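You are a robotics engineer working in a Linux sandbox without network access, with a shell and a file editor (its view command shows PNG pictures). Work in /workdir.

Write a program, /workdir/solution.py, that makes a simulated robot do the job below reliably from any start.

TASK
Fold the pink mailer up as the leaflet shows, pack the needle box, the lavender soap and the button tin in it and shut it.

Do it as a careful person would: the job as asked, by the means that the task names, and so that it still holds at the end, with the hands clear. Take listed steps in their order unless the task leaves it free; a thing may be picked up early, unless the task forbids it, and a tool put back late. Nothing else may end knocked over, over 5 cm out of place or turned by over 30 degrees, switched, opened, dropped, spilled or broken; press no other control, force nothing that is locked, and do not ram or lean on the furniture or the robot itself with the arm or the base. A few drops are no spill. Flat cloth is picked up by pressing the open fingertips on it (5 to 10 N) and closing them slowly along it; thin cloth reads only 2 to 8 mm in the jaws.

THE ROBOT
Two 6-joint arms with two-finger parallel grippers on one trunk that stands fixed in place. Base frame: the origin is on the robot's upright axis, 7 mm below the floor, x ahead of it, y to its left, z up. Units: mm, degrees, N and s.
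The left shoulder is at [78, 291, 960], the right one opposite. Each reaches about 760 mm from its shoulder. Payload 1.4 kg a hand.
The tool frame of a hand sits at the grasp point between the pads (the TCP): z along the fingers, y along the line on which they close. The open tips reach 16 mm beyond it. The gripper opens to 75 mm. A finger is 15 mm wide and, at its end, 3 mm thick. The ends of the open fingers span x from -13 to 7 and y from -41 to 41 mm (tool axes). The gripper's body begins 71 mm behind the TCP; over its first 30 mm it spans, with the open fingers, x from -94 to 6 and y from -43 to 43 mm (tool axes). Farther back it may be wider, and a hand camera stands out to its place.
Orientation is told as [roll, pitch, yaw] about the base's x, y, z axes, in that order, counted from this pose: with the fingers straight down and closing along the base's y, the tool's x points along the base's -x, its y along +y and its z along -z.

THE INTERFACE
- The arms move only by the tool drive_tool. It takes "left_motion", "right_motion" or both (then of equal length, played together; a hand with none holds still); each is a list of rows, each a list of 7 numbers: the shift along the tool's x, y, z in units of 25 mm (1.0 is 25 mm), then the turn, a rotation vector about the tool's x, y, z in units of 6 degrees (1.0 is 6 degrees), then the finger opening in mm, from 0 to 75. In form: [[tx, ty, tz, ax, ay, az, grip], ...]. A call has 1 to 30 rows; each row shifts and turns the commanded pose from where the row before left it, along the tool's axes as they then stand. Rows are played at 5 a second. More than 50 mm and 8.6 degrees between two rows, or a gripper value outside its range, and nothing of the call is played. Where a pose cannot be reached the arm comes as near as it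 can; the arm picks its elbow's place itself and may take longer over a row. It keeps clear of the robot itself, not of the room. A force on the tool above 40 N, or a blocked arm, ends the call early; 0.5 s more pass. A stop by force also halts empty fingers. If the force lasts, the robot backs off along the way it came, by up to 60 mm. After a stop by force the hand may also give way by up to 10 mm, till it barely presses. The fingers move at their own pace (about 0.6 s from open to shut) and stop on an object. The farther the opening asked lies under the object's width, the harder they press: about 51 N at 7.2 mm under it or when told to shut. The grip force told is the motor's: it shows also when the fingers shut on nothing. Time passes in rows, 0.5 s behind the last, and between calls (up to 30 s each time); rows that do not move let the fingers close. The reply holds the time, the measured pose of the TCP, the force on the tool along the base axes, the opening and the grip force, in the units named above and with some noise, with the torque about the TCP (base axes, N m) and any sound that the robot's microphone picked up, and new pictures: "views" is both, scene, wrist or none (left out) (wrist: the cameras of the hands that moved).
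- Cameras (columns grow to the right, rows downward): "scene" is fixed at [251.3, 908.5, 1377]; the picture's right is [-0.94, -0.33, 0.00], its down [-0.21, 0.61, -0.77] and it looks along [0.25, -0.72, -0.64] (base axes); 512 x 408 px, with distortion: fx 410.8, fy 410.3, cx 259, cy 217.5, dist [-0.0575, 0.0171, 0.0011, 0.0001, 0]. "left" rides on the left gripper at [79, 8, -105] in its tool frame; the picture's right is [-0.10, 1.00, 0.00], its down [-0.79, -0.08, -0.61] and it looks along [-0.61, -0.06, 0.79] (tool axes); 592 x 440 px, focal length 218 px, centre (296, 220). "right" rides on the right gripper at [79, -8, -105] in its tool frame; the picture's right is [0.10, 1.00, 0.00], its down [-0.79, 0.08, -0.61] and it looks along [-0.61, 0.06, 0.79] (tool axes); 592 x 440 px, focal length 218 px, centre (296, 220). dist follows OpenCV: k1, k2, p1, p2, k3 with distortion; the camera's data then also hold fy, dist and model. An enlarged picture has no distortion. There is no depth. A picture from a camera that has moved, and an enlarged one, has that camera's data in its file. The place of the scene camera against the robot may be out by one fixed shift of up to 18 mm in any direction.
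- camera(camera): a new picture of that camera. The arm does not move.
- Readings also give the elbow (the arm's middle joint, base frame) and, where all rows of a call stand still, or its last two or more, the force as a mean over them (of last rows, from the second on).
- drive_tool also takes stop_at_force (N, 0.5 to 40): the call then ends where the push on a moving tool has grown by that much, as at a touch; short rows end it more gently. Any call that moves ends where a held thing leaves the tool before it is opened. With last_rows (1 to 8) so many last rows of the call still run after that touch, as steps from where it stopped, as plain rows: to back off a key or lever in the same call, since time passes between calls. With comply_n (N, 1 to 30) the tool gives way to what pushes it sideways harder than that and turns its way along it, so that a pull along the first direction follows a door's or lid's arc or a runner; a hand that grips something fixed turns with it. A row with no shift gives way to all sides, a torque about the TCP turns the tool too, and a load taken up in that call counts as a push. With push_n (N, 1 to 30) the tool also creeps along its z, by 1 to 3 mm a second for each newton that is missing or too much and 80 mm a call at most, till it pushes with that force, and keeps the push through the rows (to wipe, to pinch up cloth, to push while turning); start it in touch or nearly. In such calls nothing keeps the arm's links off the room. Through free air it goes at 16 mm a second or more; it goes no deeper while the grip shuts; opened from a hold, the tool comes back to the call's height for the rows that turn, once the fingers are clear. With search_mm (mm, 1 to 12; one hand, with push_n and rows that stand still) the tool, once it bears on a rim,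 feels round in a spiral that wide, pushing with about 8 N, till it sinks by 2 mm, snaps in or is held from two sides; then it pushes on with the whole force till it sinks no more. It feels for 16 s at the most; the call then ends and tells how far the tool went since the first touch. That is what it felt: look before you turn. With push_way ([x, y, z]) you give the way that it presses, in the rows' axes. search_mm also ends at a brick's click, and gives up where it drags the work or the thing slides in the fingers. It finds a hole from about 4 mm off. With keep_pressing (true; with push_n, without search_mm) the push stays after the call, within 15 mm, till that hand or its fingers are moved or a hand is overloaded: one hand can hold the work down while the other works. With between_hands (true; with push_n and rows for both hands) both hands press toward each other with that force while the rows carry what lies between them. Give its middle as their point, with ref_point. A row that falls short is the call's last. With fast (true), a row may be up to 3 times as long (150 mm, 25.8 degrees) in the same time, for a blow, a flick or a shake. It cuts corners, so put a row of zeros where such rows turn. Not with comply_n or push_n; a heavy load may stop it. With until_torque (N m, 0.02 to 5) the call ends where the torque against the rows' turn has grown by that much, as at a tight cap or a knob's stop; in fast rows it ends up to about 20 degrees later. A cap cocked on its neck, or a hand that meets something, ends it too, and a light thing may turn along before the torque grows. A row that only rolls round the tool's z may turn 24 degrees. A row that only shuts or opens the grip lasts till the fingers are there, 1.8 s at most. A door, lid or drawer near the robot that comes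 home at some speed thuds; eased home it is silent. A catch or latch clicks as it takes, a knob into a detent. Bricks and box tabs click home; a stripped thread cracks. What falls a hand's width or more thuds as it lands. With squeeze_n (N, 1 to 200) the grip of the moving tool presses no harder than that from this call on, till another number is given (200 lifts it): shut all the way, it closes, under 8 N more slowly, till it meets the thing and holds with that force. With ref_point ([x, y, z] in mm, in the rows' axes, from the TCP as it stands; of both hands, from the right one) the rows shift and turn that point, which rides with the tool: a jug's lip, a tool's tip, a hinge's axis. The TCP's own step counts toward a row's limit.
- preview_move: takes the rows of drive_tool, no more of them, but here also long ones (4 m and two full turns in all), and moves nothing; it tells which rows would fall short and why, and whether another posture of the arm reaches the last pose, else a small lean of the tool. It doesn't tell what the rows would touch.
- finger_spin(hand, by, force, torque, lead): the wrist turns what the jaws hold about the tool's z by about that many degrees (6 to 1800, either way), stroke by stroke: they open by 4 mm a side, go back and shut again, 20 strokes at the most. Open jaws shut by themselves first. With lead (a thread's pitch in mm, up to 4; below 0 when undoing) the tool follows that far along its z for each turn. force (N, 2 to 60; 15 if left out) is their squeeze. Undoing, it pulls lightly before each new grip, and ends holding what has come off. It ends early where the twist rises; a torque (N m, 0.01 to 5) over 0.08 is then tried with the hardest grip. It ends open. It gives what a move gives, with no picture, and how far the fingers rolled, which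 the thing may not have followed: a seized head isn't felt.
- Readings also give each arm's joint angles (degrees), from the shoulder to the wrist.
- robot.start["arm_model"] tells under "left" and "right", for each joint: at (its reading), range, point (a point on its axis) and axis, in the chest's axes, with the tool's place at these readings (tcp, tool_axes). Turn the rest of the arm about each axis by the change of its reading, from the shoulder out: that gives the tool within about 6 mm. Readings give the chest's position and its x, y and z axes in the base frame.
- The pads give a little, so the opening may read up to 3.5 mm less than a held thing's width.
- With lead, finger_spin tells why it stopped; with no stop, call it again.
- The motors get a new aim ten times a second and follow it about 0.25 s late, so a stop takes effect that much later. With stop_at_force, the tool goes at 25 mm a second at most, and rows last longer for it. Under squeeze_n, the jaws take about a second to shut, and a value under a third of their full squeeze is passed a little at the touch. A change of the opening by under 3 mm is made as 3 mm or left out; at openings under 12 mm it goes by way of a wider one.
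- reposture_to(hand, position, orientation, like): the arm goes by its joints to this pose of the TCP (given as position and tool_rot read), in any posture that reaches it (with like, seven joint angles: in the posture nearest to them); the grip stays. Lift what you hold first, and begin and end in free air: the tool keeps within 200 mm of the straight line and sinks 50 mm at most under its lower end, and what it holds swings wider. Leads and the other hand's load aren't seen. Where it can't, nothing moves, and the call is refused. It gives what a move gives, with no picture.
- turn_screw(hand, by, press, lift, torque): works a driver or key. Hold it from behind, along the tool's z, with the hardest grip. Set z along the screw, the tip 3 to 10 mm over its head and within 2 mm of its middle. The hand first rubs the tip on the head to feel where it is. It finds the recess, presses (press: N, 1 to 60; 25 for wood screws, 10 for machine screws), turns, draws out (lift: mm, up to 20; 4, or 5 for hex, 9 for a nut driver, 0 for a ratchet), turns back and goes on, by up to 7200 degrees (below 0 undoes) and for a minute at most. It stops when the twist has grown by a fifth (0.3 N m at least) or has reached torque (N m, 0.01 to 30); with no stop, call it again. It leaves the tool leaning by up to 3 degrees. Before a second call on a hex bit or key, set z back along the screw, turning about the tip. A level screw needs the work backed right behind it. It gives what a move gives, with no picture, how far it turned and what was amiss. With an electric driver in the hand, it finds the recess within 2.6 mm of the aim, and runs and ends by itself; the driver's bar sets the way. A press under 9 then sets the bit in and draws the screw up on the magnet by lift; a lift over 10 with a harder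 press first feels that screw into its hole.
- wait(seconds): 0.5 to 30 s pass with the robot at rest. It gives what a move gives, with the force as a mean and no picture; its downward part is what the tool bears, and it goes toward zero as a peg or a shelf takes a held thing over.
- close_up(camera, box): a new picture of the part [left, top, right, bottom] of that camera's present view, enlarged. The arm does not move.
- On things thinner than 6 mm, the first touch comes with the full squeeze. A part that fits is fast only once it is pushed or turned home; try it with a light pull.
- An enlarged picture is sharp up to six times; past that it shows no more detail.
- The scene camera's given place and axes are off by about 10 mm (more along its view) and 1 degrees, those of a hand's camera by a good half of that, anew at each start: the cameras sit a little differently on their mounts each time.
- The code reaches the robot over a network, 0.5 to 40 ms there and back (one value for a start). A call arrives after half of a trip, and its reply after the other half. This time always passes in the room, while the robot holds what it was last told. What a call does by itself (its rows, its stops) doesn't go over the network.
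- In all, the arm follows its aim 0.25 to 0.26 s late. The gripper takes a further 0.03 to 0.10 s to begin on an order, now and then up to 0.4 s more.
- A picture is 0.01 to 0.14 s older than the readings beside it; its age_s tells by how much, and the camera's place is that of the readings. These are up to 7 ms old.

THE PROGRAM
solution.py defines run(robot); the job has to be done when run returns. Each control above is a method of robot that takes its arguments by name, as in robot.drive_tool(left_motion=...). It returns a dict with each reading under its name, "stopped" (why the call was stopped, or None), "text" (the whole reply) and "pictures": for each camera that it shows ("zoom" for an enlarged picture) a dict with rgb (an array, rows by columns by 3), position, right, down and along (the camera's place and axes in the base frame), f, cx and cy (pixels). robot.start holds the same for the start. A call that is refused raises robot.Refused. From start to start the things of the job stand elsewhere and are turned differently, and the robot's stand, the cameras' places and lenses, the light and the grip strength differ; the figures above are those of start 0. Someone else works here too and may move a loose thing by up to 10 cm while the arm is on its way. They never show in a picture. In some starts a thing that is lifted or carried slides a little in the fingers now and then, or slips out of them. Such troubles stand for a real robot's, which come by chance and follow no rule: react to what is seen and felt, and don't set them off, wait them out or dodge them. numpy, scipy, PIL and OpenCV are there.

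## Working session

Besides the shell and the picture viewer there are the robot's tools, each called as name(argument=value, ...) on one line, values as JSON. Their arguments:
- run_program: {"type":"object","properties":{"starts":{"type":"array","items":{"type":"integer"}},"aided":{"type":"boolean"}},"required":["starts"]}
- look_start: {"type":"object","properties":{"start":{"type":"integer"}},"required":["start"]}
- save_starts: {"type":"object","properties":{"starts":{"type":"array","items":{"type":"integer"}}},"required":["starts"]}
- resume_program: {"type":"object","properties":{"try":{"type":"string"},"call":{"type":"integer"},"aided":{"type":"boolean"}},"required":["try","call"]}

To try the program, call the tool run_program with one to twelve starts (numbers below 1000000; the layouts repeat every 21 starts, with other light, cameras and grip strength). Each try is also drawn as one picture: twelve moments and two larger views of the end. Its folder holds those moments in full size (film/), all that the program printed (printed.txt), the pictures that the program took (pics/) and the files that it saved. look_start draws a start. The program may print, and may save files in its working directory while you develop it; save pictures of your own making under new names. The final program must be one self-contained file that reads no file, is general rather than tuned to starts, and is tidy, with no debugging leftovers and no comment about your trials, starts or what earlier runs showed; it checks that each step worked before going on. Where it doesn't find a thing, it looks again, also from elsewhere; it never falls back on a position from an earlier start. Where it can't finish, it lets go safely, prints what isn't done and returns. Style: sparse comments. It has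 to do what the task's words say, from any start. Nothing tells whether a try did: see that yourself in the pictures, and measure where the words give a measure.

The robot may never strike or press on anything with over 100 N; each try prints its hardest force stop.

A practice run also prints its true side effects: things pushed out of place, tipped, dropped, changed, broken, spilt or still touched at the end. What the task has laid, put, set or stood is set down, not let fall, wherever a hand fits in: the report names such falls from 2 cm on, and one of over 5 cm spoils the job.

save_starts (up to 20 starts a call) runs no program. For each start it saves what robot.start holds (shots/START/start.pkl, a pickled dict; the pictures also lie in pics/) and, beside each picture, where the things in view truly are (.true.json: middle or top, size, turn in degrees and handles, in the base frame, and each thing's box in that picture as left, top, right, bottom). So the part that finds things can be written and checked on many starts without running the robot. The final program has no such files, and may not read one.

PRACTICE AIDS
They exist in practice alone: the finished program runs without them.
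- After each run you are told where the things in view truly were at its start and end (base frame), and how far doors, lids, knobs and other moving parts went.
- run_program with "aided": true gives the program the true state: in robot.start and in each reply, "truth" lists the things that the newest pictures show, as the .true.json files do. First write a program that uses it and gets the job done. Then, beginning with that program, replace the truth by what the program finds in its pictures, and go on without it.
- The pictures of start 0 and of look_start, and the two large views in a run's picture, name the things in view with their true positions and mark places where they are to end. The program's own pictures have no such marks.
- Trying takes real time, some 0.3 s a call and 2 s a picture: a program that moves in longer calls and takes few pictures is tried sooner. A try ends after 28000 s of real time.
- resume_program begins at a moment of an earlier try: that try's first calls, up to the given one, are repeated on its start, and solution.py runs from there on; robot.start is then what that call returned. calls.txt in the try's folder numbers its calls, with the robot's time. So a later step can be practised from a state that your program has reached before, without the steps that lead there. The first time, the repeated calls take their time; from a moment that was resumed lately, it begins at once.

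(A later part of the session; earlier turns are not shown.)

View /workdir/v/a.png

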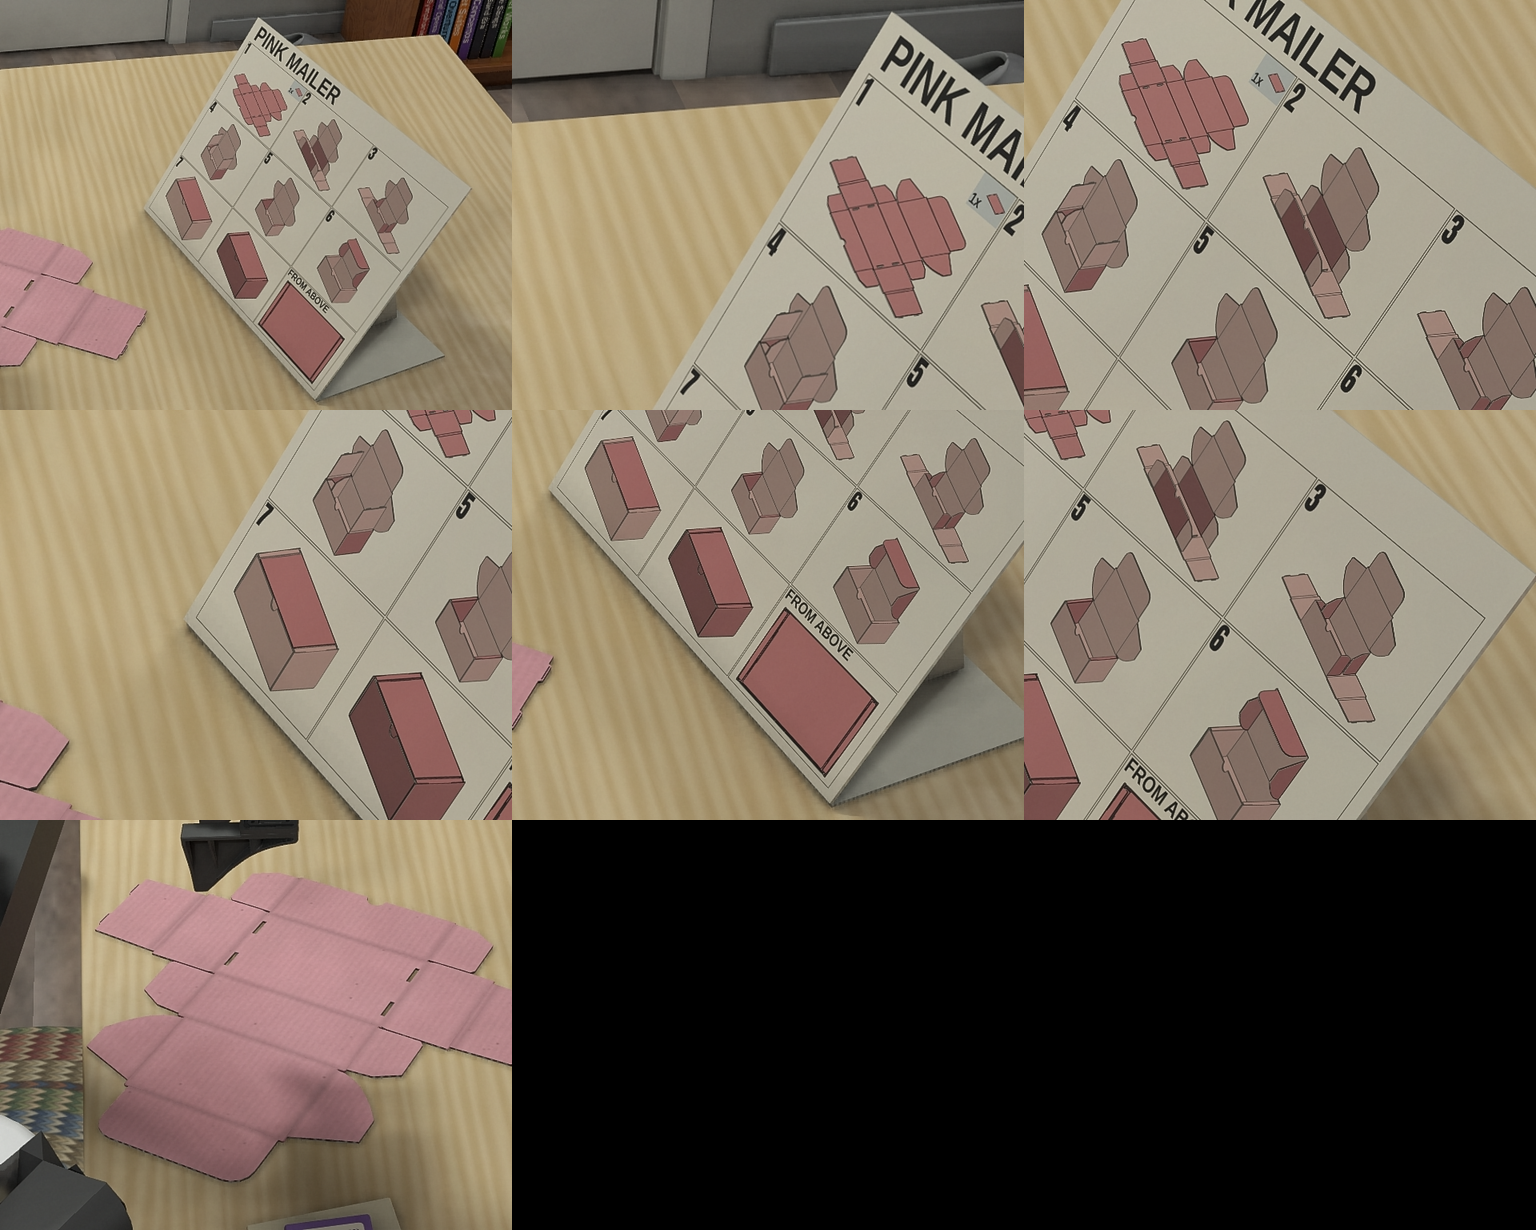

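```bash
cd /workdir; python3 - <<'E'
import json,numpy as np,collections
acc=collections.defaultdict(list)
for s in range(20):
    T={}
    for c in ('scene','left','right'):
        for t in json.load(open(f'/workdir/shots/{s}/pics/000_{c}.true.json'))['things']: T[t['name']]=t
    m=T['pink mailer'];a=np.radians(m['yaw']);R=np.array([[np.cos(a),-np.sin(a),0],[np.sin(a),np.cos(a),0],[0,0,1]]);c=np.array(m['centre'])
    for n,t in T.items():
        if n.startswith('pink mailer '):
            for k in('centre','pivot','top'):
                if k in t: acc[n,k].append(R.T@(np.array(t[k])-c))
            if 'handles' in t: acc[n,'h'].append(R.T@(np.array(t['handles'][0])-c))
            if 'axis' in t: acc[n,'ax'].append(R.T@np.array(t['axis']))
        elif s==0 or n not in ('pink mailer','needle box','lavender soap','button tin','narrow cream board'): print(s,t)
for k in sorted(acc): print(k[0][12:],k[1],len(acc[k]),np.mean(acc[k],0).round(1))
E
python3 -c "
from PIL import Image
print(Image.open('/workdir/runs/002_start16/film.png').size, Image.open('/workdir/runs/002_start16/film/00_0s.png').size)"; cat runs/002_start16/calls.txt; cat runs/002_start16/pics/001_zoom.json
```

```text
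0 {'name': 'pink mailer', 'centre': [424.0, 273.0, 748.0], 'size': [196.0, 113.0, 3.0], 'yaw': -23.0, 'tilt': 0, 'foot_top_z': [747.0, 750.0], 'box': [575, 222, 592, 240]}
0 {'name': 'needle box', 'centre': [448.0, -164.0, 763.0], 'size': [85.0, 45.0, 16.0], 'yaw': -107.0, 'tilt': 0, 'foot_top_z': [755.0, 771.0], 'box': [407, 199, 461, 231]}
0 {'name': 'lavender soap', 'centre': [536.0, -198.0, 763.0], 'size': [75.0, 50.0, 17.0], 'yaw': -116.0, 'tilt': 0, 'foot_top_z': [755.0, 772.0]}
0 {'name': 'button tin', 'centre': [359.0, -130.0, 763.0], 'size': [51.0, 51.0, 17.0], 'yaw': -111.0, 'tilt': 0, 'foot_top_z': [755.0, 772.0], 'box': [458, 159, 497, 190]}
0 {'name': 'narrow cream board', 'centre': [448.0, -164.0, 751.0], 'size': [130.0, 290.0, 8.0], 'yaw': -111.0, 'tilt': 0, 'foot_top_z': [747.0, 755.0], 'box': [389, 128, 525, 249]}
back wall ax 20 [ 1. -0.  0.]
back wall centre 20 [ 0.2 93.   0. ]
back wall pivot 20 [ 0.1 56.5  0. ]
front wall ax 20 [-1.  0.  0.]
front wall centre 20 [ -0.1 -92.8   0. ]
front wall pivot 20 [ -0.1 -56.6   0. ]
inside top 20 [0.  3.9 1.4]
left back ear ax 13 [0. 1. 0.]
left back ear centre 13 [-120.3   91.5    0. ]
left back ear h 13 [-139.6   87.6    0. ]
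left back ear pivot 13 [-95.   93.5   0. ]
left front ear ax 17 [0. 1. 0.]
left front ear centre 17 [-120.2  -91.6    0. ]
left front ear h 17 [-139.6  -87.9    0. ]
left front ear pivot 17 [-95.1 -93.9   0. ]
left inner wall ax 5 [0. 1. 0.]
left inner wall centre 5 [-214.1    0.3    0. ]
left inner wall h 5 [-2.427e+02  2.000e-01  0.000e+00]
left inner wall pivot 5 [-1.781e+02  1.000e-01  0.000e+00]
left lid wing ax 3 [0. 1. 0.]
left lid wing centre 3 [-113.6  184.3    0. ]
left lid wing h 3 [-142.4  195.     0. ]
left lid wing pivot 3 [-85.9 183.1   0. ]
left outer wall ax 17 [0. 1. 0.]
left outer wall centre 17 [-1.35e+02 -1.00e-01  0.00e+00]
left outer wall pivot 17 [-98.4  -0.    0. ]
left wall top ax 14 [0. 1. 0.]
left wall top centre 14 [-1.749e+02 -1.000e-01  0.000e+00]
left wall top pivot 14 [-1.714e+02 -1.000e-01  0.000e+00]
lid ax 5 [ 1. -0.  0.]
lid centre 5 [  0.6 184.4   0. ]
lid pivot 5 [  0.3 129.8   0. ]
right back ear ax 17 [-0. -1.  0.]
right back ear centre 17 [120.3  91.4   0. ]
right back ear h 17 [139.5  87.6   0. ]
right back ear pivot 17 [95.1 93.5  0. ]
right front ear ax 19 [-0. -1.  0.]
right front ear centre 19 [120.1 -92.    0. ]
right front ear h 19 [139.3 -87.9   0. ]
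right front ear pivot 19 [ 94.8 -93.9   0. ]
right inner wall ax 15 [-0. -1.  0.]
right inner wall centre 15 [214.1  -0.6   0. ]
right inner wall h 15 [242.4  -0.5   0. ]
right inner wall pivot 15 [178.2  -0.3   0. ]
right lid wing ax 5 [-0. -1.  0.]
right lid wing centre 5 [115.2 183.6   0. ]
right lid wing h 5 [143.7 194.    0. ]
right lid wing pivot 5 [ 87.8 182.3   0. ]
right outer wall ax 20 [-0. -1.  0.]
right outer wall centre 20 [135.   -0.3   0. ]
right outer wall pivot 20 [98.4 -0.2  0. ]
right wall top ax 18 [-0. -1.  0.]
right wall top centre 18 [ 1.749e+02 -1.000e-01  0.000e+00]
right wall top pivot 18 [171.3  -0.3   0. ]
tuck flap ax 3 [ 1. -0.  0.]
tuck flap centre 3 [  1.2 272.2   0. ]
tuck flap h 3 [  1.5 297.3   0. ]
tuck flap pivot 3 [  1.1 239.4   0. ]
(1280, 1000) (640, 400)
1 0.0 s close_up
2 0.1 s close_up
3 0.1 s close_up
4 0.1 s close_up
5 0.1 s close_up
6 0.1 s close_up
7 0.2 s close_up
{"position": [577.1, -1016.4, 1763.7], "right": [0.9997, 0.0256, 0.0], "down": [0.0176, -0.6876, -0.7259], "along": [-0.0186, 0.7256, -0.6878], "f": 1226.3, "cx": 26.5, "cy": 358.7, "age_s": 0.03}
```

View /workdir/runs/002_start16/film.png

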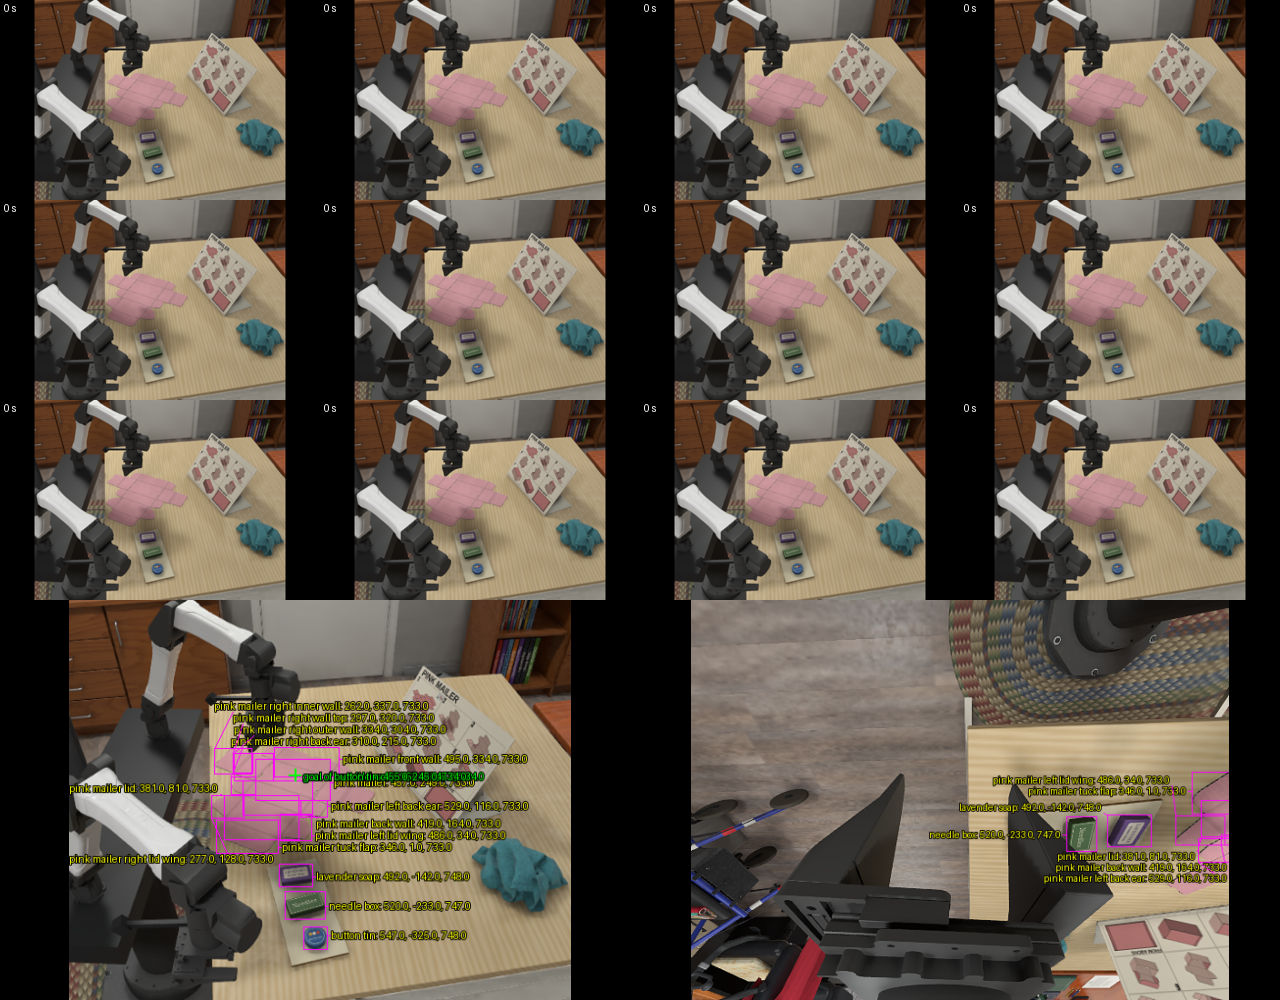

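```bash
cd /workdir; cat > topv.py <<'E'
import pickle,json,numpy as np,cv2
from PIL import Image
def proj(p,P):
    R=np.array([p['right'],p['down'],p['along']]);q=(P-np.array(p['position']))@R.T
    z=np.maximum(q[...,2],1e-3);x=q[...,0]/z;y=q[...,1]/z
    if 'dist' in p:
        k1,k2,p1,p2,k3=p['dist'];r=np.minimum(x*x+y*y,2);g=1+k1*r+k2*r*r+k3*r**3
        x,y=x*g+2*p1*x*y+p2*(r+2*x*x),y*g+p1*(r+2*y*y)+2*p2*x*y
    return np.stack([p['f']*x+p['cx'],p.get('fy',p['f'])*y+p['cy']],-1)
def truth(s):
    T={}
    for c in ('scene','left','right'):
        for t in json.load(open(f'/workdir/shots/{s}/pics/000_{c}.true.json'))['things']: T[t['name']]=t
    return T
if __name__=='__main__':
    k=4
    W=Image.new('RGB',(400*5,280*4))
    for s in range(20):
        d=pickle.load(open(f'shots/{s}/start.pkl','rb'));p=d['pictures']['scene']
        z=truth(s)['pink mailer']['foot_top_z'][0]
        X,Y=np.meshgrid(1100-k*np.arange(275),900-k*np.arange(395),indexing='ij')
        uv=proj(p,np.stack([X,Y,0*X+z],-1).astype(float)).astype(np.float32)
        im=cv2.remap(p['rgb'],uv[...,0],uv[...,1],cv2.INTER_LINEAR)
        for x in range(0,1100,200): cv2.line(im,(0,(1100-x)//k),(399,(1100-x)//k),(0,0,255),1)
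        for y in range(-600,900,300): cv2.line(im,((900-y)//k,0),((900-y)//k,300),(255,0,0) if y==0 else (0,0,255),1)
        cv2.putText(im,str(s),(5,25),0,0.9,(255,255,0),2)
        W.paste(Image.fromarray(im),(400*(s%5),280*(s//5)))
        print(s,p['position'],p['f'],d['left_position'],d['right_position'],d['chest position'])
    W.save('v/a.png')
E
python3 topv.py
```

```text
0 [ 251.3  908.5 1377. ] 410.8 [293.7, 160.9, 1003.9] [280.7, -434.8, 983.7] [-0.0, 0.2, 960.0]
1 [ 461.2  557.  1676.3] 414.1 [262.7, 64.5, 995.8] [291.2, -160.4, 1007.2] [-0.1, -0.1, 960.0]
2 [ 620.5 -705.3 1389.9] 545.4 [357.4, 372.1, 945.3] [391.5, -406.4, 946.4] [0.2, -0.0, 960.0]
3 [ 346.6  624.1 1705.2] 419.4 [310.6, 118.8, 942.4] [335.2, -510.9, 944.7] [-0.1, -0.1, 960.0]
4 [ 336.   728.1 1424.1] 454.4 [315.5, 99.6, 962.0] [287.0, -169.1, 990.5] [-0.2, -0.0, 959.9]
5 [ 283.9  553.  1678.4] 386.1 [375.0, 195.7, 951.1] [274.5, -450.9, 990.8] [0.1, -0.0, 960.1]
6 [  -6.  1140.8 1618.5] 545.4 [320.4, 231.9, 952.3] [266.4, -47.9, 1002.6] [-0.1, -0.3, 960.1]
7 [ 299.7  696.5 1612. ] 404.6 [302.4, 139.5, 998.9] [278.7, -439.0, 1007.6] [-0.0, -0.0, 960.1]
8 [ 347.7  454.3 1599.6] 382.4 [321.3, 78.6, 958.0] [310.1, -243.0, 1023.8] [0.1, -0.2, 960.0]
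9 [ 831.4 1256.8 1744.6] 545.4 [271.3, -1.8, 965.5] [312.1, -312.5, 941.6] [-0.2, -0.2, 960.0]
10 [ 747.7  613.3 1544.6] 406.9 [267.7, 37.9, 982.1] [295.0, -260.7, 946.9] [-0.2, -0.0, 960.0]
11 [ 292.9  747.3 1490.6] 401.3 [311.6, 113.4, 946.1] [359.3, -158.7, 946.4] [0.0, 0.0, 960.1]
12 [ 256.7 1123.5 1954.6] 545.4 [266.3, 44.0, 959.6] [316.7, -233.6, 1009.3] [-0.0, -0.2, 960.0]
13 [ 538.8  567.3 1619.2] 407.3 [270.2, 36.3, 960.6] [349.7, -269.8, 959.5] [0.0, 0.1, 960.2]
14 [ 139.   820.9 1484. ] 435.3 [285.9, 275.0, 996.7] [304.3, -384.7, 950.5] [-0.0, 0.2, 959.9]
15 [ 412.2  751.5 1456.7] 437.8 [315.6, 99.2, 960.8] [324.2, -225.0, 1006.6] [-0.1, -0.0, 960.1]
16 [  577.1 -1016.4  1763.7] 545.4 [361.2, 158.3, 944.0] [332.5, -524.4, 943.8] [-0.1, 0.1, 960.0]
17 [-661.5 -970.2 1796.2] 545.4 [313.3, 120.8, 951.2] [291.1, -561.3, 953.6] [0.1, 0.0, 960.1]
18 [ 360.2 -571.1 1625.2] 545.4 [319.7, 235.5, 979.2] [285.1, -431.1, 997.4] [0.0, -0.2, 960.2]
19 [ 609.5  699.1 1480. ] 390.1 [260.5, 76.0, 982.8] [231.6, -497.3, 1015.1] [-0.1, -0.1, 960.0]
```

View /workdir/v/a.png

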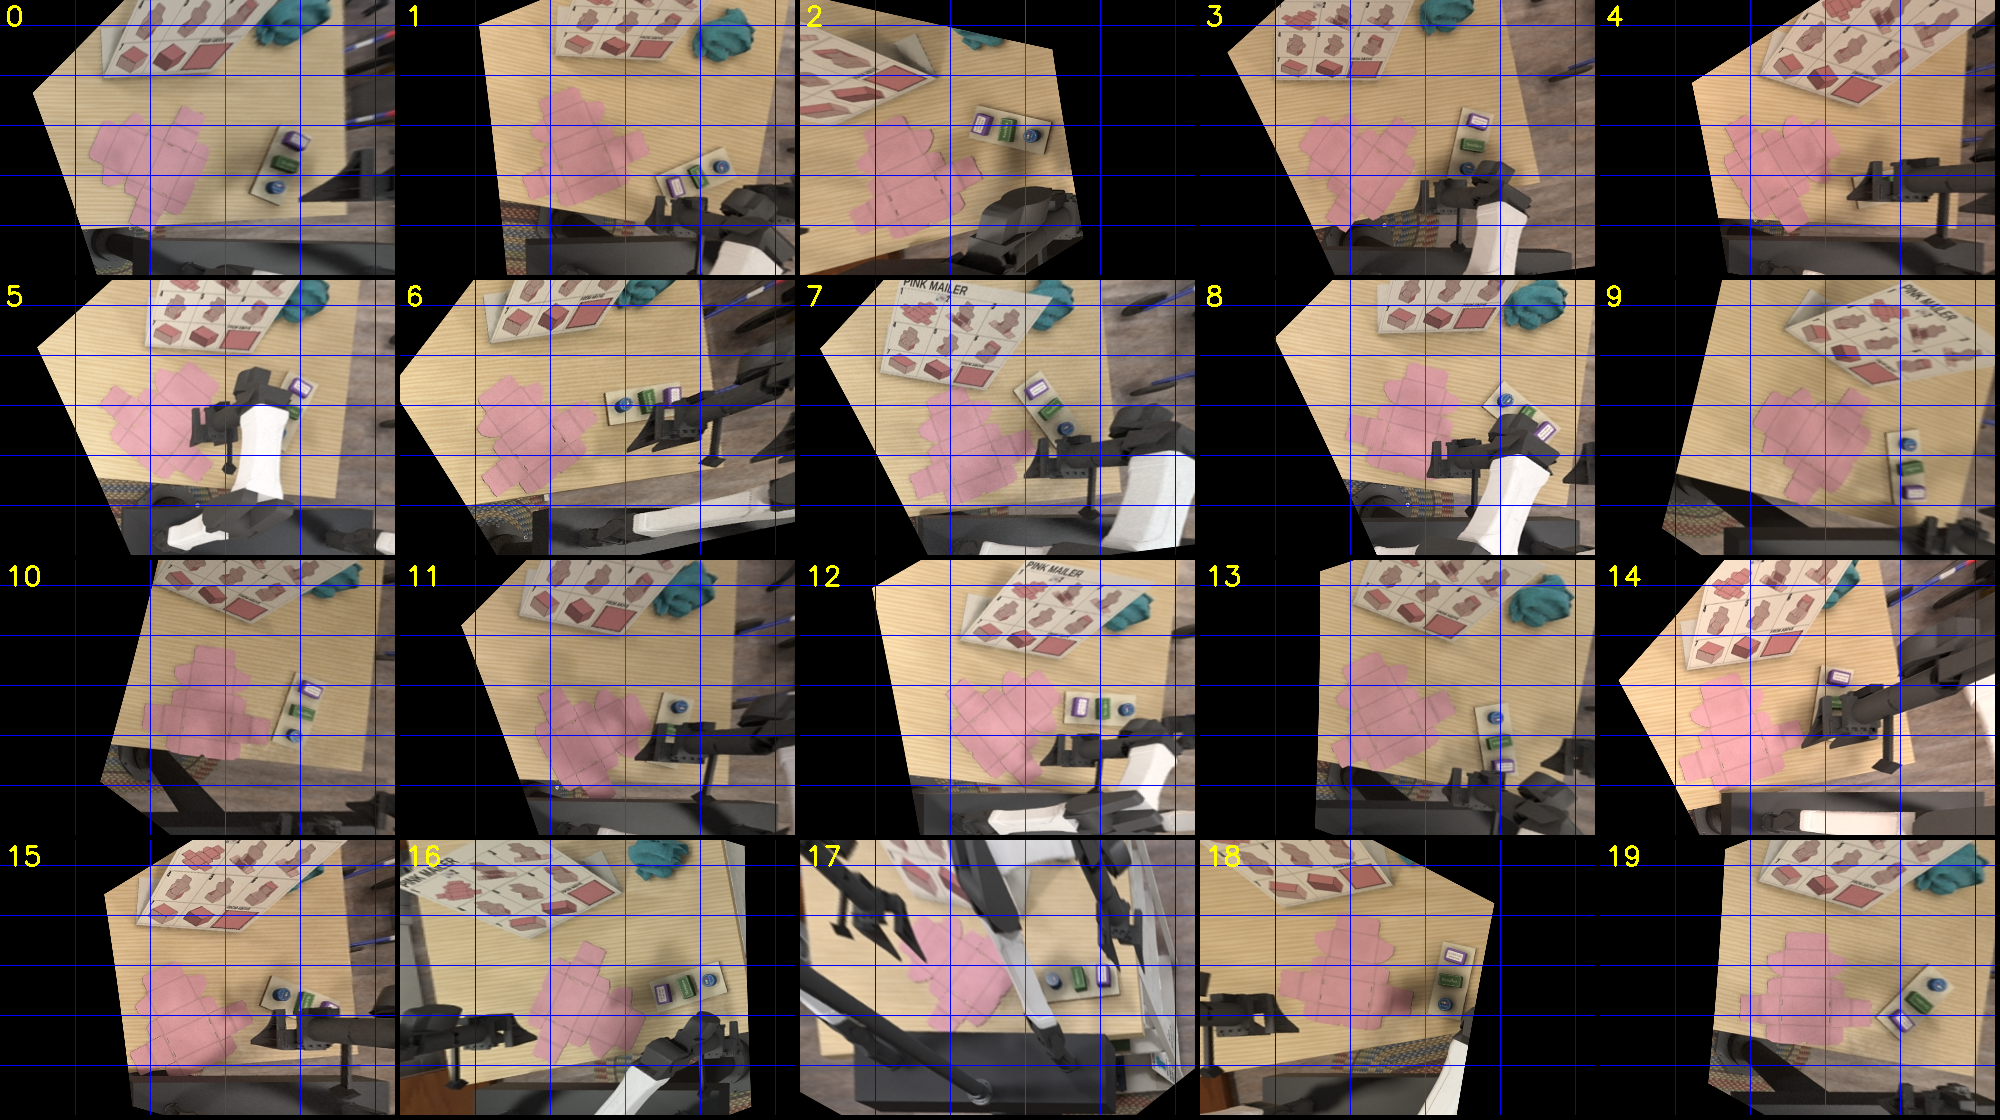

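```bash
cd /workdir; mkdir -p src exp; cat > exp/lib0.py <<'E'
import numpy as np, cv2, pickle
from scipy.spatial.transform import Rotation as Rot
np.set_printoptions(precision=1,suppress=True,linewidth=200)
DOWN=np.diag([-1.,1.,-1.])
def rot(axis,deg):
    a=np.eye(3)['xyz'.index(axis)] if isinstance(axis,str) else np.asarray(axis,float)/np.linalg.norm(axis)
    return Rot.from_rotvec(a*np.radians(deg)).as_matrix()
def from_rpy(r): return Rot.from_euler('xyz',r,degrees=True).as_matrix()@DOWN
def to_rpy(R): return Rot.from_matrix(R@DOWN).as_euler('xyz',degrees=True)
def rv(R): return np.degrees(Rot.from_matrix(R).as_rotvec())
def V(*a): return np.array(a,float)
class Rig:
    def __init__(s,robot):
        s.robot=robot;s.r=robot.start;s.cmd={};s.grip={};s.log=[];s.T={};s.n=0
        for h in('left','right'):
            s.cmd[h]=s.pose(h);s.grip[h]=s.r[h+'_width']
        s.note(robot.start)
    def note(s,r):
        for t in r.get('truth') or []: t['n']=s.n;s.T[t['name'].replace('pink mailer ','')]=t
    def pose(s,h): return np.array(s.r[h+'_position'],float),from_rpy(s.r[h+'_tool_rot'])
    def force(s,h): return np.array(s.r[h+'_contact_force'],float)
    def rows(s,h,path,step,turn):
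        p,R=s.cmd[h];out=[];g=s.grip[h]
        for w in path:
            q,Q=w[0],w[1]
            if q is None:q=p
            if Q is None:Q=R
            if len(w)>2: g=w[2]
            d=rv(R.T@Q);n=max(1,int(np.ceil(max(np.linalg.norm(q-p)/step,np.linalg.norm(d)/turn))))
            p0,R0=p,R
            for i in range(1,n+1):
                p1=p0+(q-p0)*i/n;R1=R0@Rot.from_rotvec(np.radians(d)*i/n).as_matrix()
                out.append(([*(R.T@(p1-p)/25),*(d/n/6),g],p1,R1));p,R=p1,R1
        return out
    def move(s,step=40,turn=8,**kw):
        plans={h:s.rows(h,kw.pop(h),step,turn) for h in('left','right') if h in kw}
        n=max(map(len,plans.values()))
        for pl in plans.values(): pl+=[([0]*6+[pl[-1][0][6]],)+pl[-1][1:]]*(n-len(pl))
        for i in range(0,n,30):
            s.r=s.robot.drive_tool(**{h+'_motion':[[float(x) for x in r[0]] for r in pl[i:i+30]] for h,pl in plans.items()},**kw);s.n+=1
            s.note(s.r)
            for h,pl in plans.items():
                l=pl[i:i+30][-1];s.cmd[h]=l[1:];s.grip[h]=l[0][6]
            if s.r['stopped']:
                print('  STOP',s.r['stopped'])
                for h in plans: s.cmd[h]=s.pose(h)
                return False
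        return True
    def show(s,h,tag=''):
        p,R=s.pose(h);c,C=s.cmd[h]
        print(s.n,tag,h[0],'p',p,'err',p-c,rv(R@C.T),'F',s.force(h),'w',s.r[h+'_width'],s.r.get('sound') or '')
    def zoom(s,cam,box):
        r=s.robot.close_up(camera=cam,box=[int(b) for b in box]);s.n+=1;s.note(r);return r['pictures']['zoom']
    def pic(s,cam):
        r=s.robot.camera(camera=cam);s.n+=1;s.note(r);return r['pictures'][cam]
    def zoom_at(s,P,half):
        p=s.robot.start['pictures'].get('scene') or s.__dict__.setdefault('sc',None) or s.pic('scene');s.sc=p
        c=proj(p,P);r=half*p['f']/np.linalg.norm(P-p['position'])
        return s.zoom('scene',[max(0,c[0]-r*1.25),max(0,c[1]-r),min(512,c[0]+r*1.25),min(408,c[1]+r)])
    def angles(s):
        m=s.T.get('pink mailer')
        ab=lambda n:''.join(w[0] for w in n.split())
        return f"M{m['centre']} y{m['yaw']} t{m['tilt']} "+' '.join(f"{ab(n)}={t['now']:.0f}" for n,t in sorted(s.T.items()) if 'now' in t and abs(t['now'])>=1 and t['n']>=s.n-1)
def proj(p,P):
    R=np.array([p['right'],p['down'],p['along']]);q=(P-np.array(p['position']))@R.T
    z=np.maximum(q[...,2],1e-3);x=q[...,0]/z;y=q[...,1]/z
    if 'dist' in p:
        k1,k2,p1,p2,k3=p['dist'];r=np.minimum(x*x+y*y,2);g=1+k1*r+k2*r*r+k3*r**3
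        x,y=x*g+2*p1*x*y+p2*(r+2*x*x),y*g+p1*(r+2*y*y)+2*p2*x*y
    return np.stack([p['f']*x+p['cx'],p.get('fy',p['f'])*y+p['cy']],-1)
E
cat > exp/e1.py <<'E'
def run(robot):
    g=Rig(robot)
    g.move(left=[(V(400,300,950),DOWN,75)],right=[(V(330,-300,1000),DOWN,0)]);g.show('left');g.show('right')
    print(g.r['text']);print(list(g.r))
    for i in range(3):
        g.move(left=[(None,None)]*2);g.show('left','still')
    sc=robot.start['pictures']['scene']
    P=V(400,330,1000)
    d=P+V(0,0,60)-sc['position'];d/=np.linalg.norm(d)
    z=V(0,0,-1);z=z-d*(z@d);z/=np.linalg.norm(z)
    R=np.stack([np.cross(-d,z),-d,z],1)
    print(to_rpy(R))
    for a,w in((0,0),(90,0),(90,75),(-90,75),(-90,0),(-45,40)):
        Q=R@rot('z',a)
        g.move(left=[(P+V(0,0,60)+z*60+Q[:,0]*30,Q,w)]);g.show('left',a)
        g.zoom_at(P+V(0,0,60),100)
    print(robot.preview_move(left_motion=[[0,0,30,0,0,0,0]])['text'])
    for P,R in((V(480,200,900),rot('y',37)@DOWN),(V(480,280,1000),rot('y',20)@DOWN)):
        g.move(left=[(P,R,75)]);g.show('left')
        g.pic('left');g.zoom('left',[150,50,450,300])
E
cat exp/lib0.py exp/e1.py > solution.py
```

```text
(no output)
```

run_program(starts=[0], aided=true)

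```text
start 0: the program ran to its end; ended at 18 s after 23 calls; force stops 0; side effects: none; picture: runs/003_start0/film.png
truly, at the start (base frame, mm): pink mailer middle [424.0, 273.0, 748.0], turned -23.0 degrees; needle box middle [448.0, -164.0, 763.0], turned -107.0 degrees; pink mailer inside top [425.0, 276.0, 750.0], turned -23.0 degrees; lavender soap middle [536.0, -198.0, 763.0], turned -116.0 degrees; button tin middle [359.0, -130.0, 763.0], turned -111.0 degrees; pink mailer left front ear middle [278.0, 235.0, 748.0], turned to -0.0 degrees (shut 90.0, open 0.0); pink mailer front wall middle [388.0, 187.0, 748.0], turned to 0.0 degrees (shut 90.0, open 0.0); pink mailer left outer wall middle [299.0, 325.0, 748.0], turned to -0.0 degrees (shut 90.0, open 0.0); pink mailer left wall top middle [263.0, 341.0, 748.0], turned to 0.0 degrees (shut 90.0, open 0.0); pink mailer left inner wall middle [227.0, 356.0, 748.0], turned to 0.0 degrees (shut 90.0, open 0.0); pink mailer right front ear middle [499.0, 142.0, 748.0], turned to -0.0 degrees (shut 90.0, open 0.0); pink mailer left back ear middle [349.0, 404.0, 748.0], turned to 0.0 degrees (shut 90.0, open 0.0); pink mailer back wall middle [460.0, 359.0, 748.0], turned to -0.0 degrees (shut 90.0, open 0.0); pink mailer right outer wall middle [548.0, 220.0, 748.0], turned to -0.0 degrees (shut 90.0, open 0.0); pink mailer right wall top middle [585.0, 205.0, 748.0], turned to 0.0 degrees (shut 90.0, open 0.0); narrow cream board middle [448.0, -164.0, 751.0], turned -111.0 degrees
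truly, at the end (base frame, mm): pink mailer middle [424.0, 273.0, 748.0], turned -23.0 degrees; needle box middle [448.0, -164.0, 763.0], turned -107.0 degrees; pink mailer inside top [425.0, 276.0, 750.0], turned -23.0 degrees; lavender soap middle [536.0, -198.0, 763.0], turned -116.0 degrees; button tin middle [359.0, -130.0, 763.0], turned -111.0 degrees; pink mailer left back ear middle [349.0, 404.0, 748.0], turned to 0.0 degrees (shut 90.0, open 0.0); pink mailer left wall top middle [263.0, 341.0, 748.0], turned to 0.0 degrees (shut 90.0, open 0.0); pink mailer left outer wall middle [299.0, 325.0, 748.0], turned to -0.0 degrees (shut 90.0, open 0.0); pink mailer left inner wall middle [227.0, 356.0, 748.0], turned to 0.0 degrees (shut 90.0, open 0.0); narrow cream board middle [448.0, -164.0, 751.0], turned -111.0 degrees; pink mailer left lid wing middle [390.0, 487.0, 748.0], turned to 0.0 degrees (shut 90.0, open 0.0); pink mailer back wall middle [460.0, 359.0, 748.0], turned to -0.0 degrees (shut 90.0, open 0.0); pink mailer left front ear middle [278.0, 235.0, 748.0], turned to -0.0 degrees (shut 90.0, open 0.0); pink mailer lid middle [495.0, 443.0, 748.0], turned to -0.0 degrees (shut 90.0, open 0.0); pink mailer front wall middle [388.0, 187.0, 748.0], turned to 0.0 degrees (shut 90.0, open 0.0); pink mailer tuck flap middle [529.0, 524.0, 748.0], turned to -0.0 degrees (shut 90.0, open 0.0)
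truly, parts that move: pink mailer left front ear turns from 90 (shut) to 0 (open) degrees: -0 at the start, -0 to -0 on the way, -0 at the end; pink mailer front wall turns from 90 (shut) to 0 (open) degrees: 0 at the start, 0 to 0 on the way, 0 at the end; pink mailer left outer wall turns from 90 (shut) to 0 (open) degrees: -0 at the start, -0 to -0 on the way, -0 at the end; pink mailer left wall top turns from 90 (shut) to 0 (open) degrees: 0 at the start, 0 to 0 on the way, 0 at the end; pink mailer left inner wall turns from 90 (shut) to 0 (open) degrees: 0 at the start, 0 to 0 on the way, 0 at the end; pink mailer right front ear turns from 90 (shut) to 0 (open) degrees: -0 at the start, -0 to -0 on the way, -0 at the end; pink mailer left back ear turns from 90 (shut) to 0 (open) degrees: 0 at the start, 0 to 0 on the way, 0 at the end; pink mailer back wall turns from 90 (shut) to 0 (open) degrees: -0 at the start, -0 to -0 on the way, -0 at the end
3, 1.4]
left_contact_force: [-3.8, 0.3, -1.3]
left_ft_torque: [-0.02, 0.02, 0.06]
left_width: 75.0
left_finger_force: 0.0
left_joint angles: [0.0, 24.1, 0.0, 81.9, 74.3, 90.9, 1.3]
left_elbow: [187.8, 300.0, 1200.9]
right_position: [328.4, -300.5, 999.3]
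right_tool_rot: [0.0, -0.3, 0.6]
right_contact_force: [-4.2, 0.2, -2.5]
right_ft_torque: [-0.02, -0.03, 0.08]
right_width: 0.0
right_finger_force: 35.5
right_joint angles: [0.0, 8.6, 0.0, 90.8, 80.3, 90.0, -0.6]
right_elbow: [120.0, -300.0, 1221.0]
left joints allow a turn about the tool's z of: [120.0, -120.0]
right joints allow a turn about the tool's z of: [120.0, -120.0]
chest position: [-0.0, 0.3, 960.0]
chest axes: [[1.0, 0.0, 0.0], [0.0, 1.0, 0.0], [0.0, 0.0, 1.0]]
['stopped', 'text', 't', 'left_position', 'left_tool_rot', 'left_contact_force', 'left_ft_torque', 'left_width', 'left_finger_force', 'left_joint angles', 'left_elbow', 'right_position', 'right_tool_rot', 'right_contact_force', 'right_ft_torque', 'right_width', 'right_finger_force', 'right_joint angles', 'right_elbow', "left joints allow a turn about the tool's z of", "right joints allow a turn about the tool's z of", 'chest position', 'chest axes', 'truth', 'pictures']
2 still l p [395.  302.3 951.3] err [-5.   2.3  1.3] [0.7 0.2 0.5] F [-5.3  0.  -2.3] w 75.0 
3 still l p [395.  302.3 951.3] err [-5.   2.3  1.3] [0.7 0.2 0.5] F [-5.2  0.1 -1. ] w 75.0 
4 still l p [395.  302.3 951.3] err [-5.   2.3  1.3] [0.7 0.2 0.5] F [-4.4 -0.6 -1.2] w 75.0 
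[28.   0.  14.4]
5 0 l p [368.6 343.5 989.3] err [  4.7  -6.3 -17.7] [-5.   0.7 -2.2] F [ 0.1  2.1 -2.3] w 0.0 
7 90 l p [ 390.7  376.4 1006.3] err [  4.3  -6.5 -14.8] [-3.7 -0.4  0.3] F [ 5.9 -0.5  1.4] w 0.0 
9 90 l p [ 392.2  376.7 1005.9] err [  5.8  -6.2 -15.2] [-3.8  0.4 -1.2] F [ 6.  -0.5  2. ] w 75.0 
11 -90 l p [ 391.6  363.3 1005.7] err [-8.  31.7 12.8] [ -15.5   60.  -129.7] F [-5.3  0.5 -2.4] w 75.0 
13 -90 l p [ 391.9  362.9 1004.5] err [-7.7 31.3 11.6] [ -15.6   59.7 -129.2] F [-4.6 -0.1 -2.4] w 0.0 
15 -45 l p [ 412.4  376.  1000.4] err [35.3 42.2  3.3] [ -17.4   59.5 -126.4] F [ 3.3 -1.1  0.8] w 40.1 
left hand would fall short: row 1 (row 1: joint 6 at its end (1 is at the shoulder); short by 151.0 mm and 1.0 degrees; no clear posture reaches the last pose from here)
17  l p [ 276.   419.1 1026.2] err [-204.   219.1  126.2] [ -16.1   38.9 -117. ] F [ 2.5 -0.6  1.7] w 75.0 
20  l p [ 303.1  403.3 1035.8] err [-176.9  123.3   35.8] [  -0.5   48.9 -121.1] F [-2.   2.  -1.3] w 75.0
```

```bash
cd /workdir; head -5 runs/003_start0/printed.txt; python3 mont.py v/a.png 3 1 $(ls runs/003_start0/pics/*zoom*.png | head -6)
```

```text
1  l p [394.5 301.8 951.1] err [-5.5  1.8  1.1] [0.9 0.3 1.4] F [-3.8  0.3 -1.3] w 75.0 
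1  r p [ 328.4 -300.5  999.3] err [-1.6 -0.5 -0.7] [ 0.  -0.3  0.6] F [-4.2  0.2 -2.5] w 0.0 
t: 1.6
left_position: [394.5, 301.8, 951.1]
left_tool_rot: [0.9, 0.3, 1.4]
```

View /workdir/v/a.png

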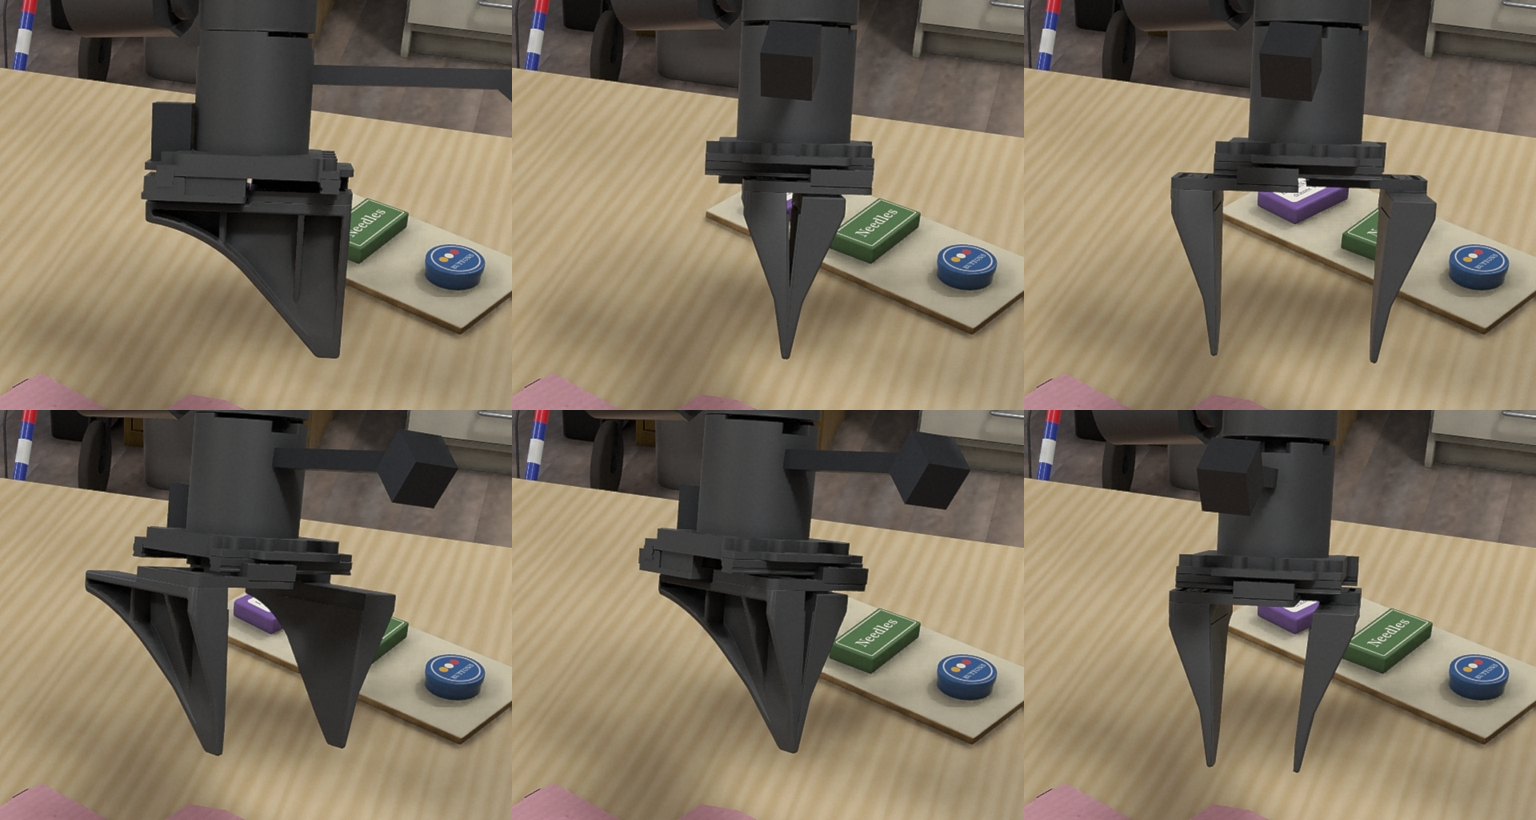

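```bash
cd /workdir; cat > exp/kin0.py <<'E'
BASE={'left':V(60,300,960),'right':V(60,-300,960)}
LIM=np.array([[-148,148],[-88,118],[2,175],[-88,88],[-88,88],[-118,118]],float)
def ik(h,p,R):
    W=p-166.5*R[:,2]-44*R[:,0]-BASE[h]
    az=np.arctan2(W[1],W[0]);er=V(np.cos(az),np.sin(az),0);n=V(-np.sin(az),np.cos(az),0)
    z=R[:,2];q5=np.arcsin(np.clip(z@n,-1,1));pitch=np.arctan2(z@er,z[2])%(2*np.pi)
    r=W@er-20-74*np.sin(pitch);hh=W[2]-74*np.cos(pitch);d=np.hypot(r,hh)
    c=(d*d-264**2-252.24**2)/(2*264*252.24);e=np.arccos(np.clip(c,-1,1))
    q2=np.arctan2(r,hh)-np.arctan2(252.24*np.sin(e),264+252.24*np.cos(e));q3=e+np.arctan2(60,245)
    x0=er*np.cos(pitch)-V(0,0,np.sin(pitch));y0=np.cross(z,x0)
    return np.degrees([az,q2,q3,pitch-q2-q3,q5,np.arctan2(R[:,0]@y0,R[:,0]@x0)]),516.24-d
def fk(h,q,frames=False):
    R=rot('z',q[0]);p=BASE[h]+R@V(20,0,0);F=[(BASE[h],V(0,0,1)),(p,R[:,1])]
    R=R@rot('y',q[1]);p=p+R@V(0,0,264);F.append((p,R[:,1]))
    R=R@rot('y',q[2]);p=p+R@V(-60,0,245);F.append((p,R[:,1]))
    R=R@rot('y',q[3]);p=p+R@V(0,0,74);F.append((p,-R[:,0]))
    R=R@rot('x',-q[4]);F.append((p,R[:,2]));R=R@rot('z',q[5]);p=p+R@V(44,0,166.5)
    return (p,R,F) if frames else (p,R)
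def readq(r,h):
    a=np.array(r[h+'_joint angles'],float)[[0,1,3,4,5,6]];a[4]-=90
    return a*(V(-1,1,1,1,1,-1) if h=='left' else V(1,1,1,1,-1,1))
def tool(z,x):
    z=np.asarray(z,float)/np.linalg.norm(z);x=np.asarray(x,float);x=x-z*(x@z);x/=np.linalg.norm(x)
    return np.stack([x,np.cross(z,x),z],1)
E
cat exp/lib0.py exp/kin0.py > /tmp/l.py; python3 - <<'E'
exec(open('/tmp/l.py').read())
np.set_printoptions(precision=2)
for s in range(6):
    d=pickle.load(open(f'/workdir/shots/{s}/start.pkl','rb'))
    for h in BASE:
        q=readq(d,h);p,R=fk(h,q);P=np.array(d[h+'_position']);Q=from_rpy(d[h+'_tool_rot'])
        c=d['pictures'][h]
        print(h,p-P,rv(R@Q.T),ik(h,P,Q)[0]-q,Q.T@(c['position']-P),rv(Q.T@np.array([c['right'],c['down'],c['along']]).T),c['f'],c['cx'],c['cy'])
E
cat > exp/e2.py <<'E'
def run(robot):
    g=Rig(robot)
    m=g.T['pink mailer'];C=np.array(m['centre']);M=rot('z',m['yaw'])
    g.move(left=[(V(250,600,1000),rot('z',45)@DOWN,75)],right=[(V(280,-520,1000),DOWN,75)])
    for u,v in((-170,0),(170,0),(-80,-70),(80,-70),(-80,100),(80,100),(-70,230),(70,230)):
        g.zoom_at(C+M@V(u,v,0),105)
    g.zoom_at(C+M@V(0,80,0),260)
    rng=np.random.default_rng(0);data=[]
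    cam=V(79,8,-105);al=V(-.61,-.06,.79)
    while len(data)<40:
        q=rng.uniform([-60,0,30,-20,-45,-100],[40,80,130,84,45,100])
        p,R=fk('left',q);c=p+R@cam;a=R@al
        if a[2]>-.5 or not 830<p[2]<980 or p[0]>580 or p[0]<260 or c[2]<860 or c[0]<220 or p[1]<-20: continue
        hit=c+a*(C[2]-c[2])/a[2]
        if np.linalg.norm(hit-C-M@V(0,60,0))>120: continue
        q0=ik('left',*g.cmd['left'])[0]
        path=[fk('left',q0+(q-q0)*t) for t in np.linspace(0,1,8)[1:]]
        if min(w[0][2] for w in path)<810 or max(w[0][0] for w in path)>600: continue
        g.move(left=path+[(None,None)]*2,views='wrist');g.show('left',q)
        data.append((q,g.r))
    pickle.dump(data,open('cal.pkl','wb'))
E
cat exp/lib0.py exp/kin0.py exp/e2.py > solution.py
```

```text
left [-0.08 -0.01 -0.44] [ 0.08  0.12 -0.  ] [ 0.02 -0.11  0.01 -0.04 -0.02  0.02] [  79.42    8.01 -104.45] [-28.5  -31.25  91.82] 217.9 296.0 220.0
right [ 0.56  0.14 -0.11] [ 0.02 -0.09 -0.  ] [-0.04 -0.03  0.02  0.08 -0.06 -0.04] [  78.89   -7.71 -105.43] [-30.68 -27.66  81.17] 217.9 296.0 220.0
left [0.42 0.03 0.13] [ 0.02 -0.06 -0.  ] [-0.02 -0.04  0.09 -0.02 -0.06 -0.03] [  79.42    8.14 -104.49] [-28.51 -31.27  91.79] 217.9 296.0 220.0
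right [-0.01 -0.11 -0.35] [ 0.03  0.03 -0.1 ] [ 0.05  0.02 -0.11  0.07 -0.04 -0.05] [  78.9    -8.02 -105.31] [-30.68 -27.69  81.08] 217.9 296.0 220.0
left [ 0.53  0.16 -0.15] [ 0.08 -0.05 -0.1 ] [ 0.04 -0.06  0.05  0.08 -0.07 -0.06] [  79.36    8.33 -104.34] [-28.46 -31.35  91.8 ] 217.9 296.0 220.0
right [-0.68 -0.26 -0.06] [-0.04  0.02 -0.1 ] [ 0.05  0.12 -0.19  0.06  0.05 -0.05] [  79.01   -7.6  -105.43] [-30.55 -27.78  81.11] 217.9 296.0 220.0
left [-0.21  0.29 -0.34] [ 0.11  0.05 -0.  ] [ 0.01 -0.03 -0.04 -0.03 -0.07  0.01] [  79.41    8.17 -104.33] [-28.44 -31.4   91.74] 217.9 296.0 220.0
right [ 0.05 -0.01  0.07] [-0.11 -0.09 -0.  ] [-0.02  0.12 -0.14  0.15  0.04 -0.02] [  79.19   -7.95 -105.25] [-30.53 -27.79  81.03] 217.9 296.0 220.0
left [-0.18 -0.29 -0.27] [ 0.01  0.08 -0.1 ] [ 0.05 -0.09  0.04 -0.03  0.03 -0.05] [  79.47    8.14 -104.38] [-28.49 -31.35  91.83] 217.9 296.0 220.0
right [ 0.64  0.12 -0.23] [ 0.02 -0.02 -0.  ] [ 0.04 -0.11  0.08  0.06 -0.01  0.04] [  78.65   -8.08 -105.46] [-30.65 -27.67  81.15] 217.9 296.0 220.0
left [ 0.02  0.31 -0.24] [0.07 0.   0.1 ] [-0.03 -0.01 -0.05  0.03 -0.07  0.07] [  79.58    7.64 -104.5 ] [-28.51 -31.35  91.82] 217.9 296.0 220.0
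right [0.26 0.02 0.08] [ 0.05 -0.03 -0.  ] [ 0.   -0.05  0.08 -0.03 -0.06  0.  ] [  78.86   -8.17 -105.51] [-30.58 -27.66  81.18] 217.9 296.0 220.0
```

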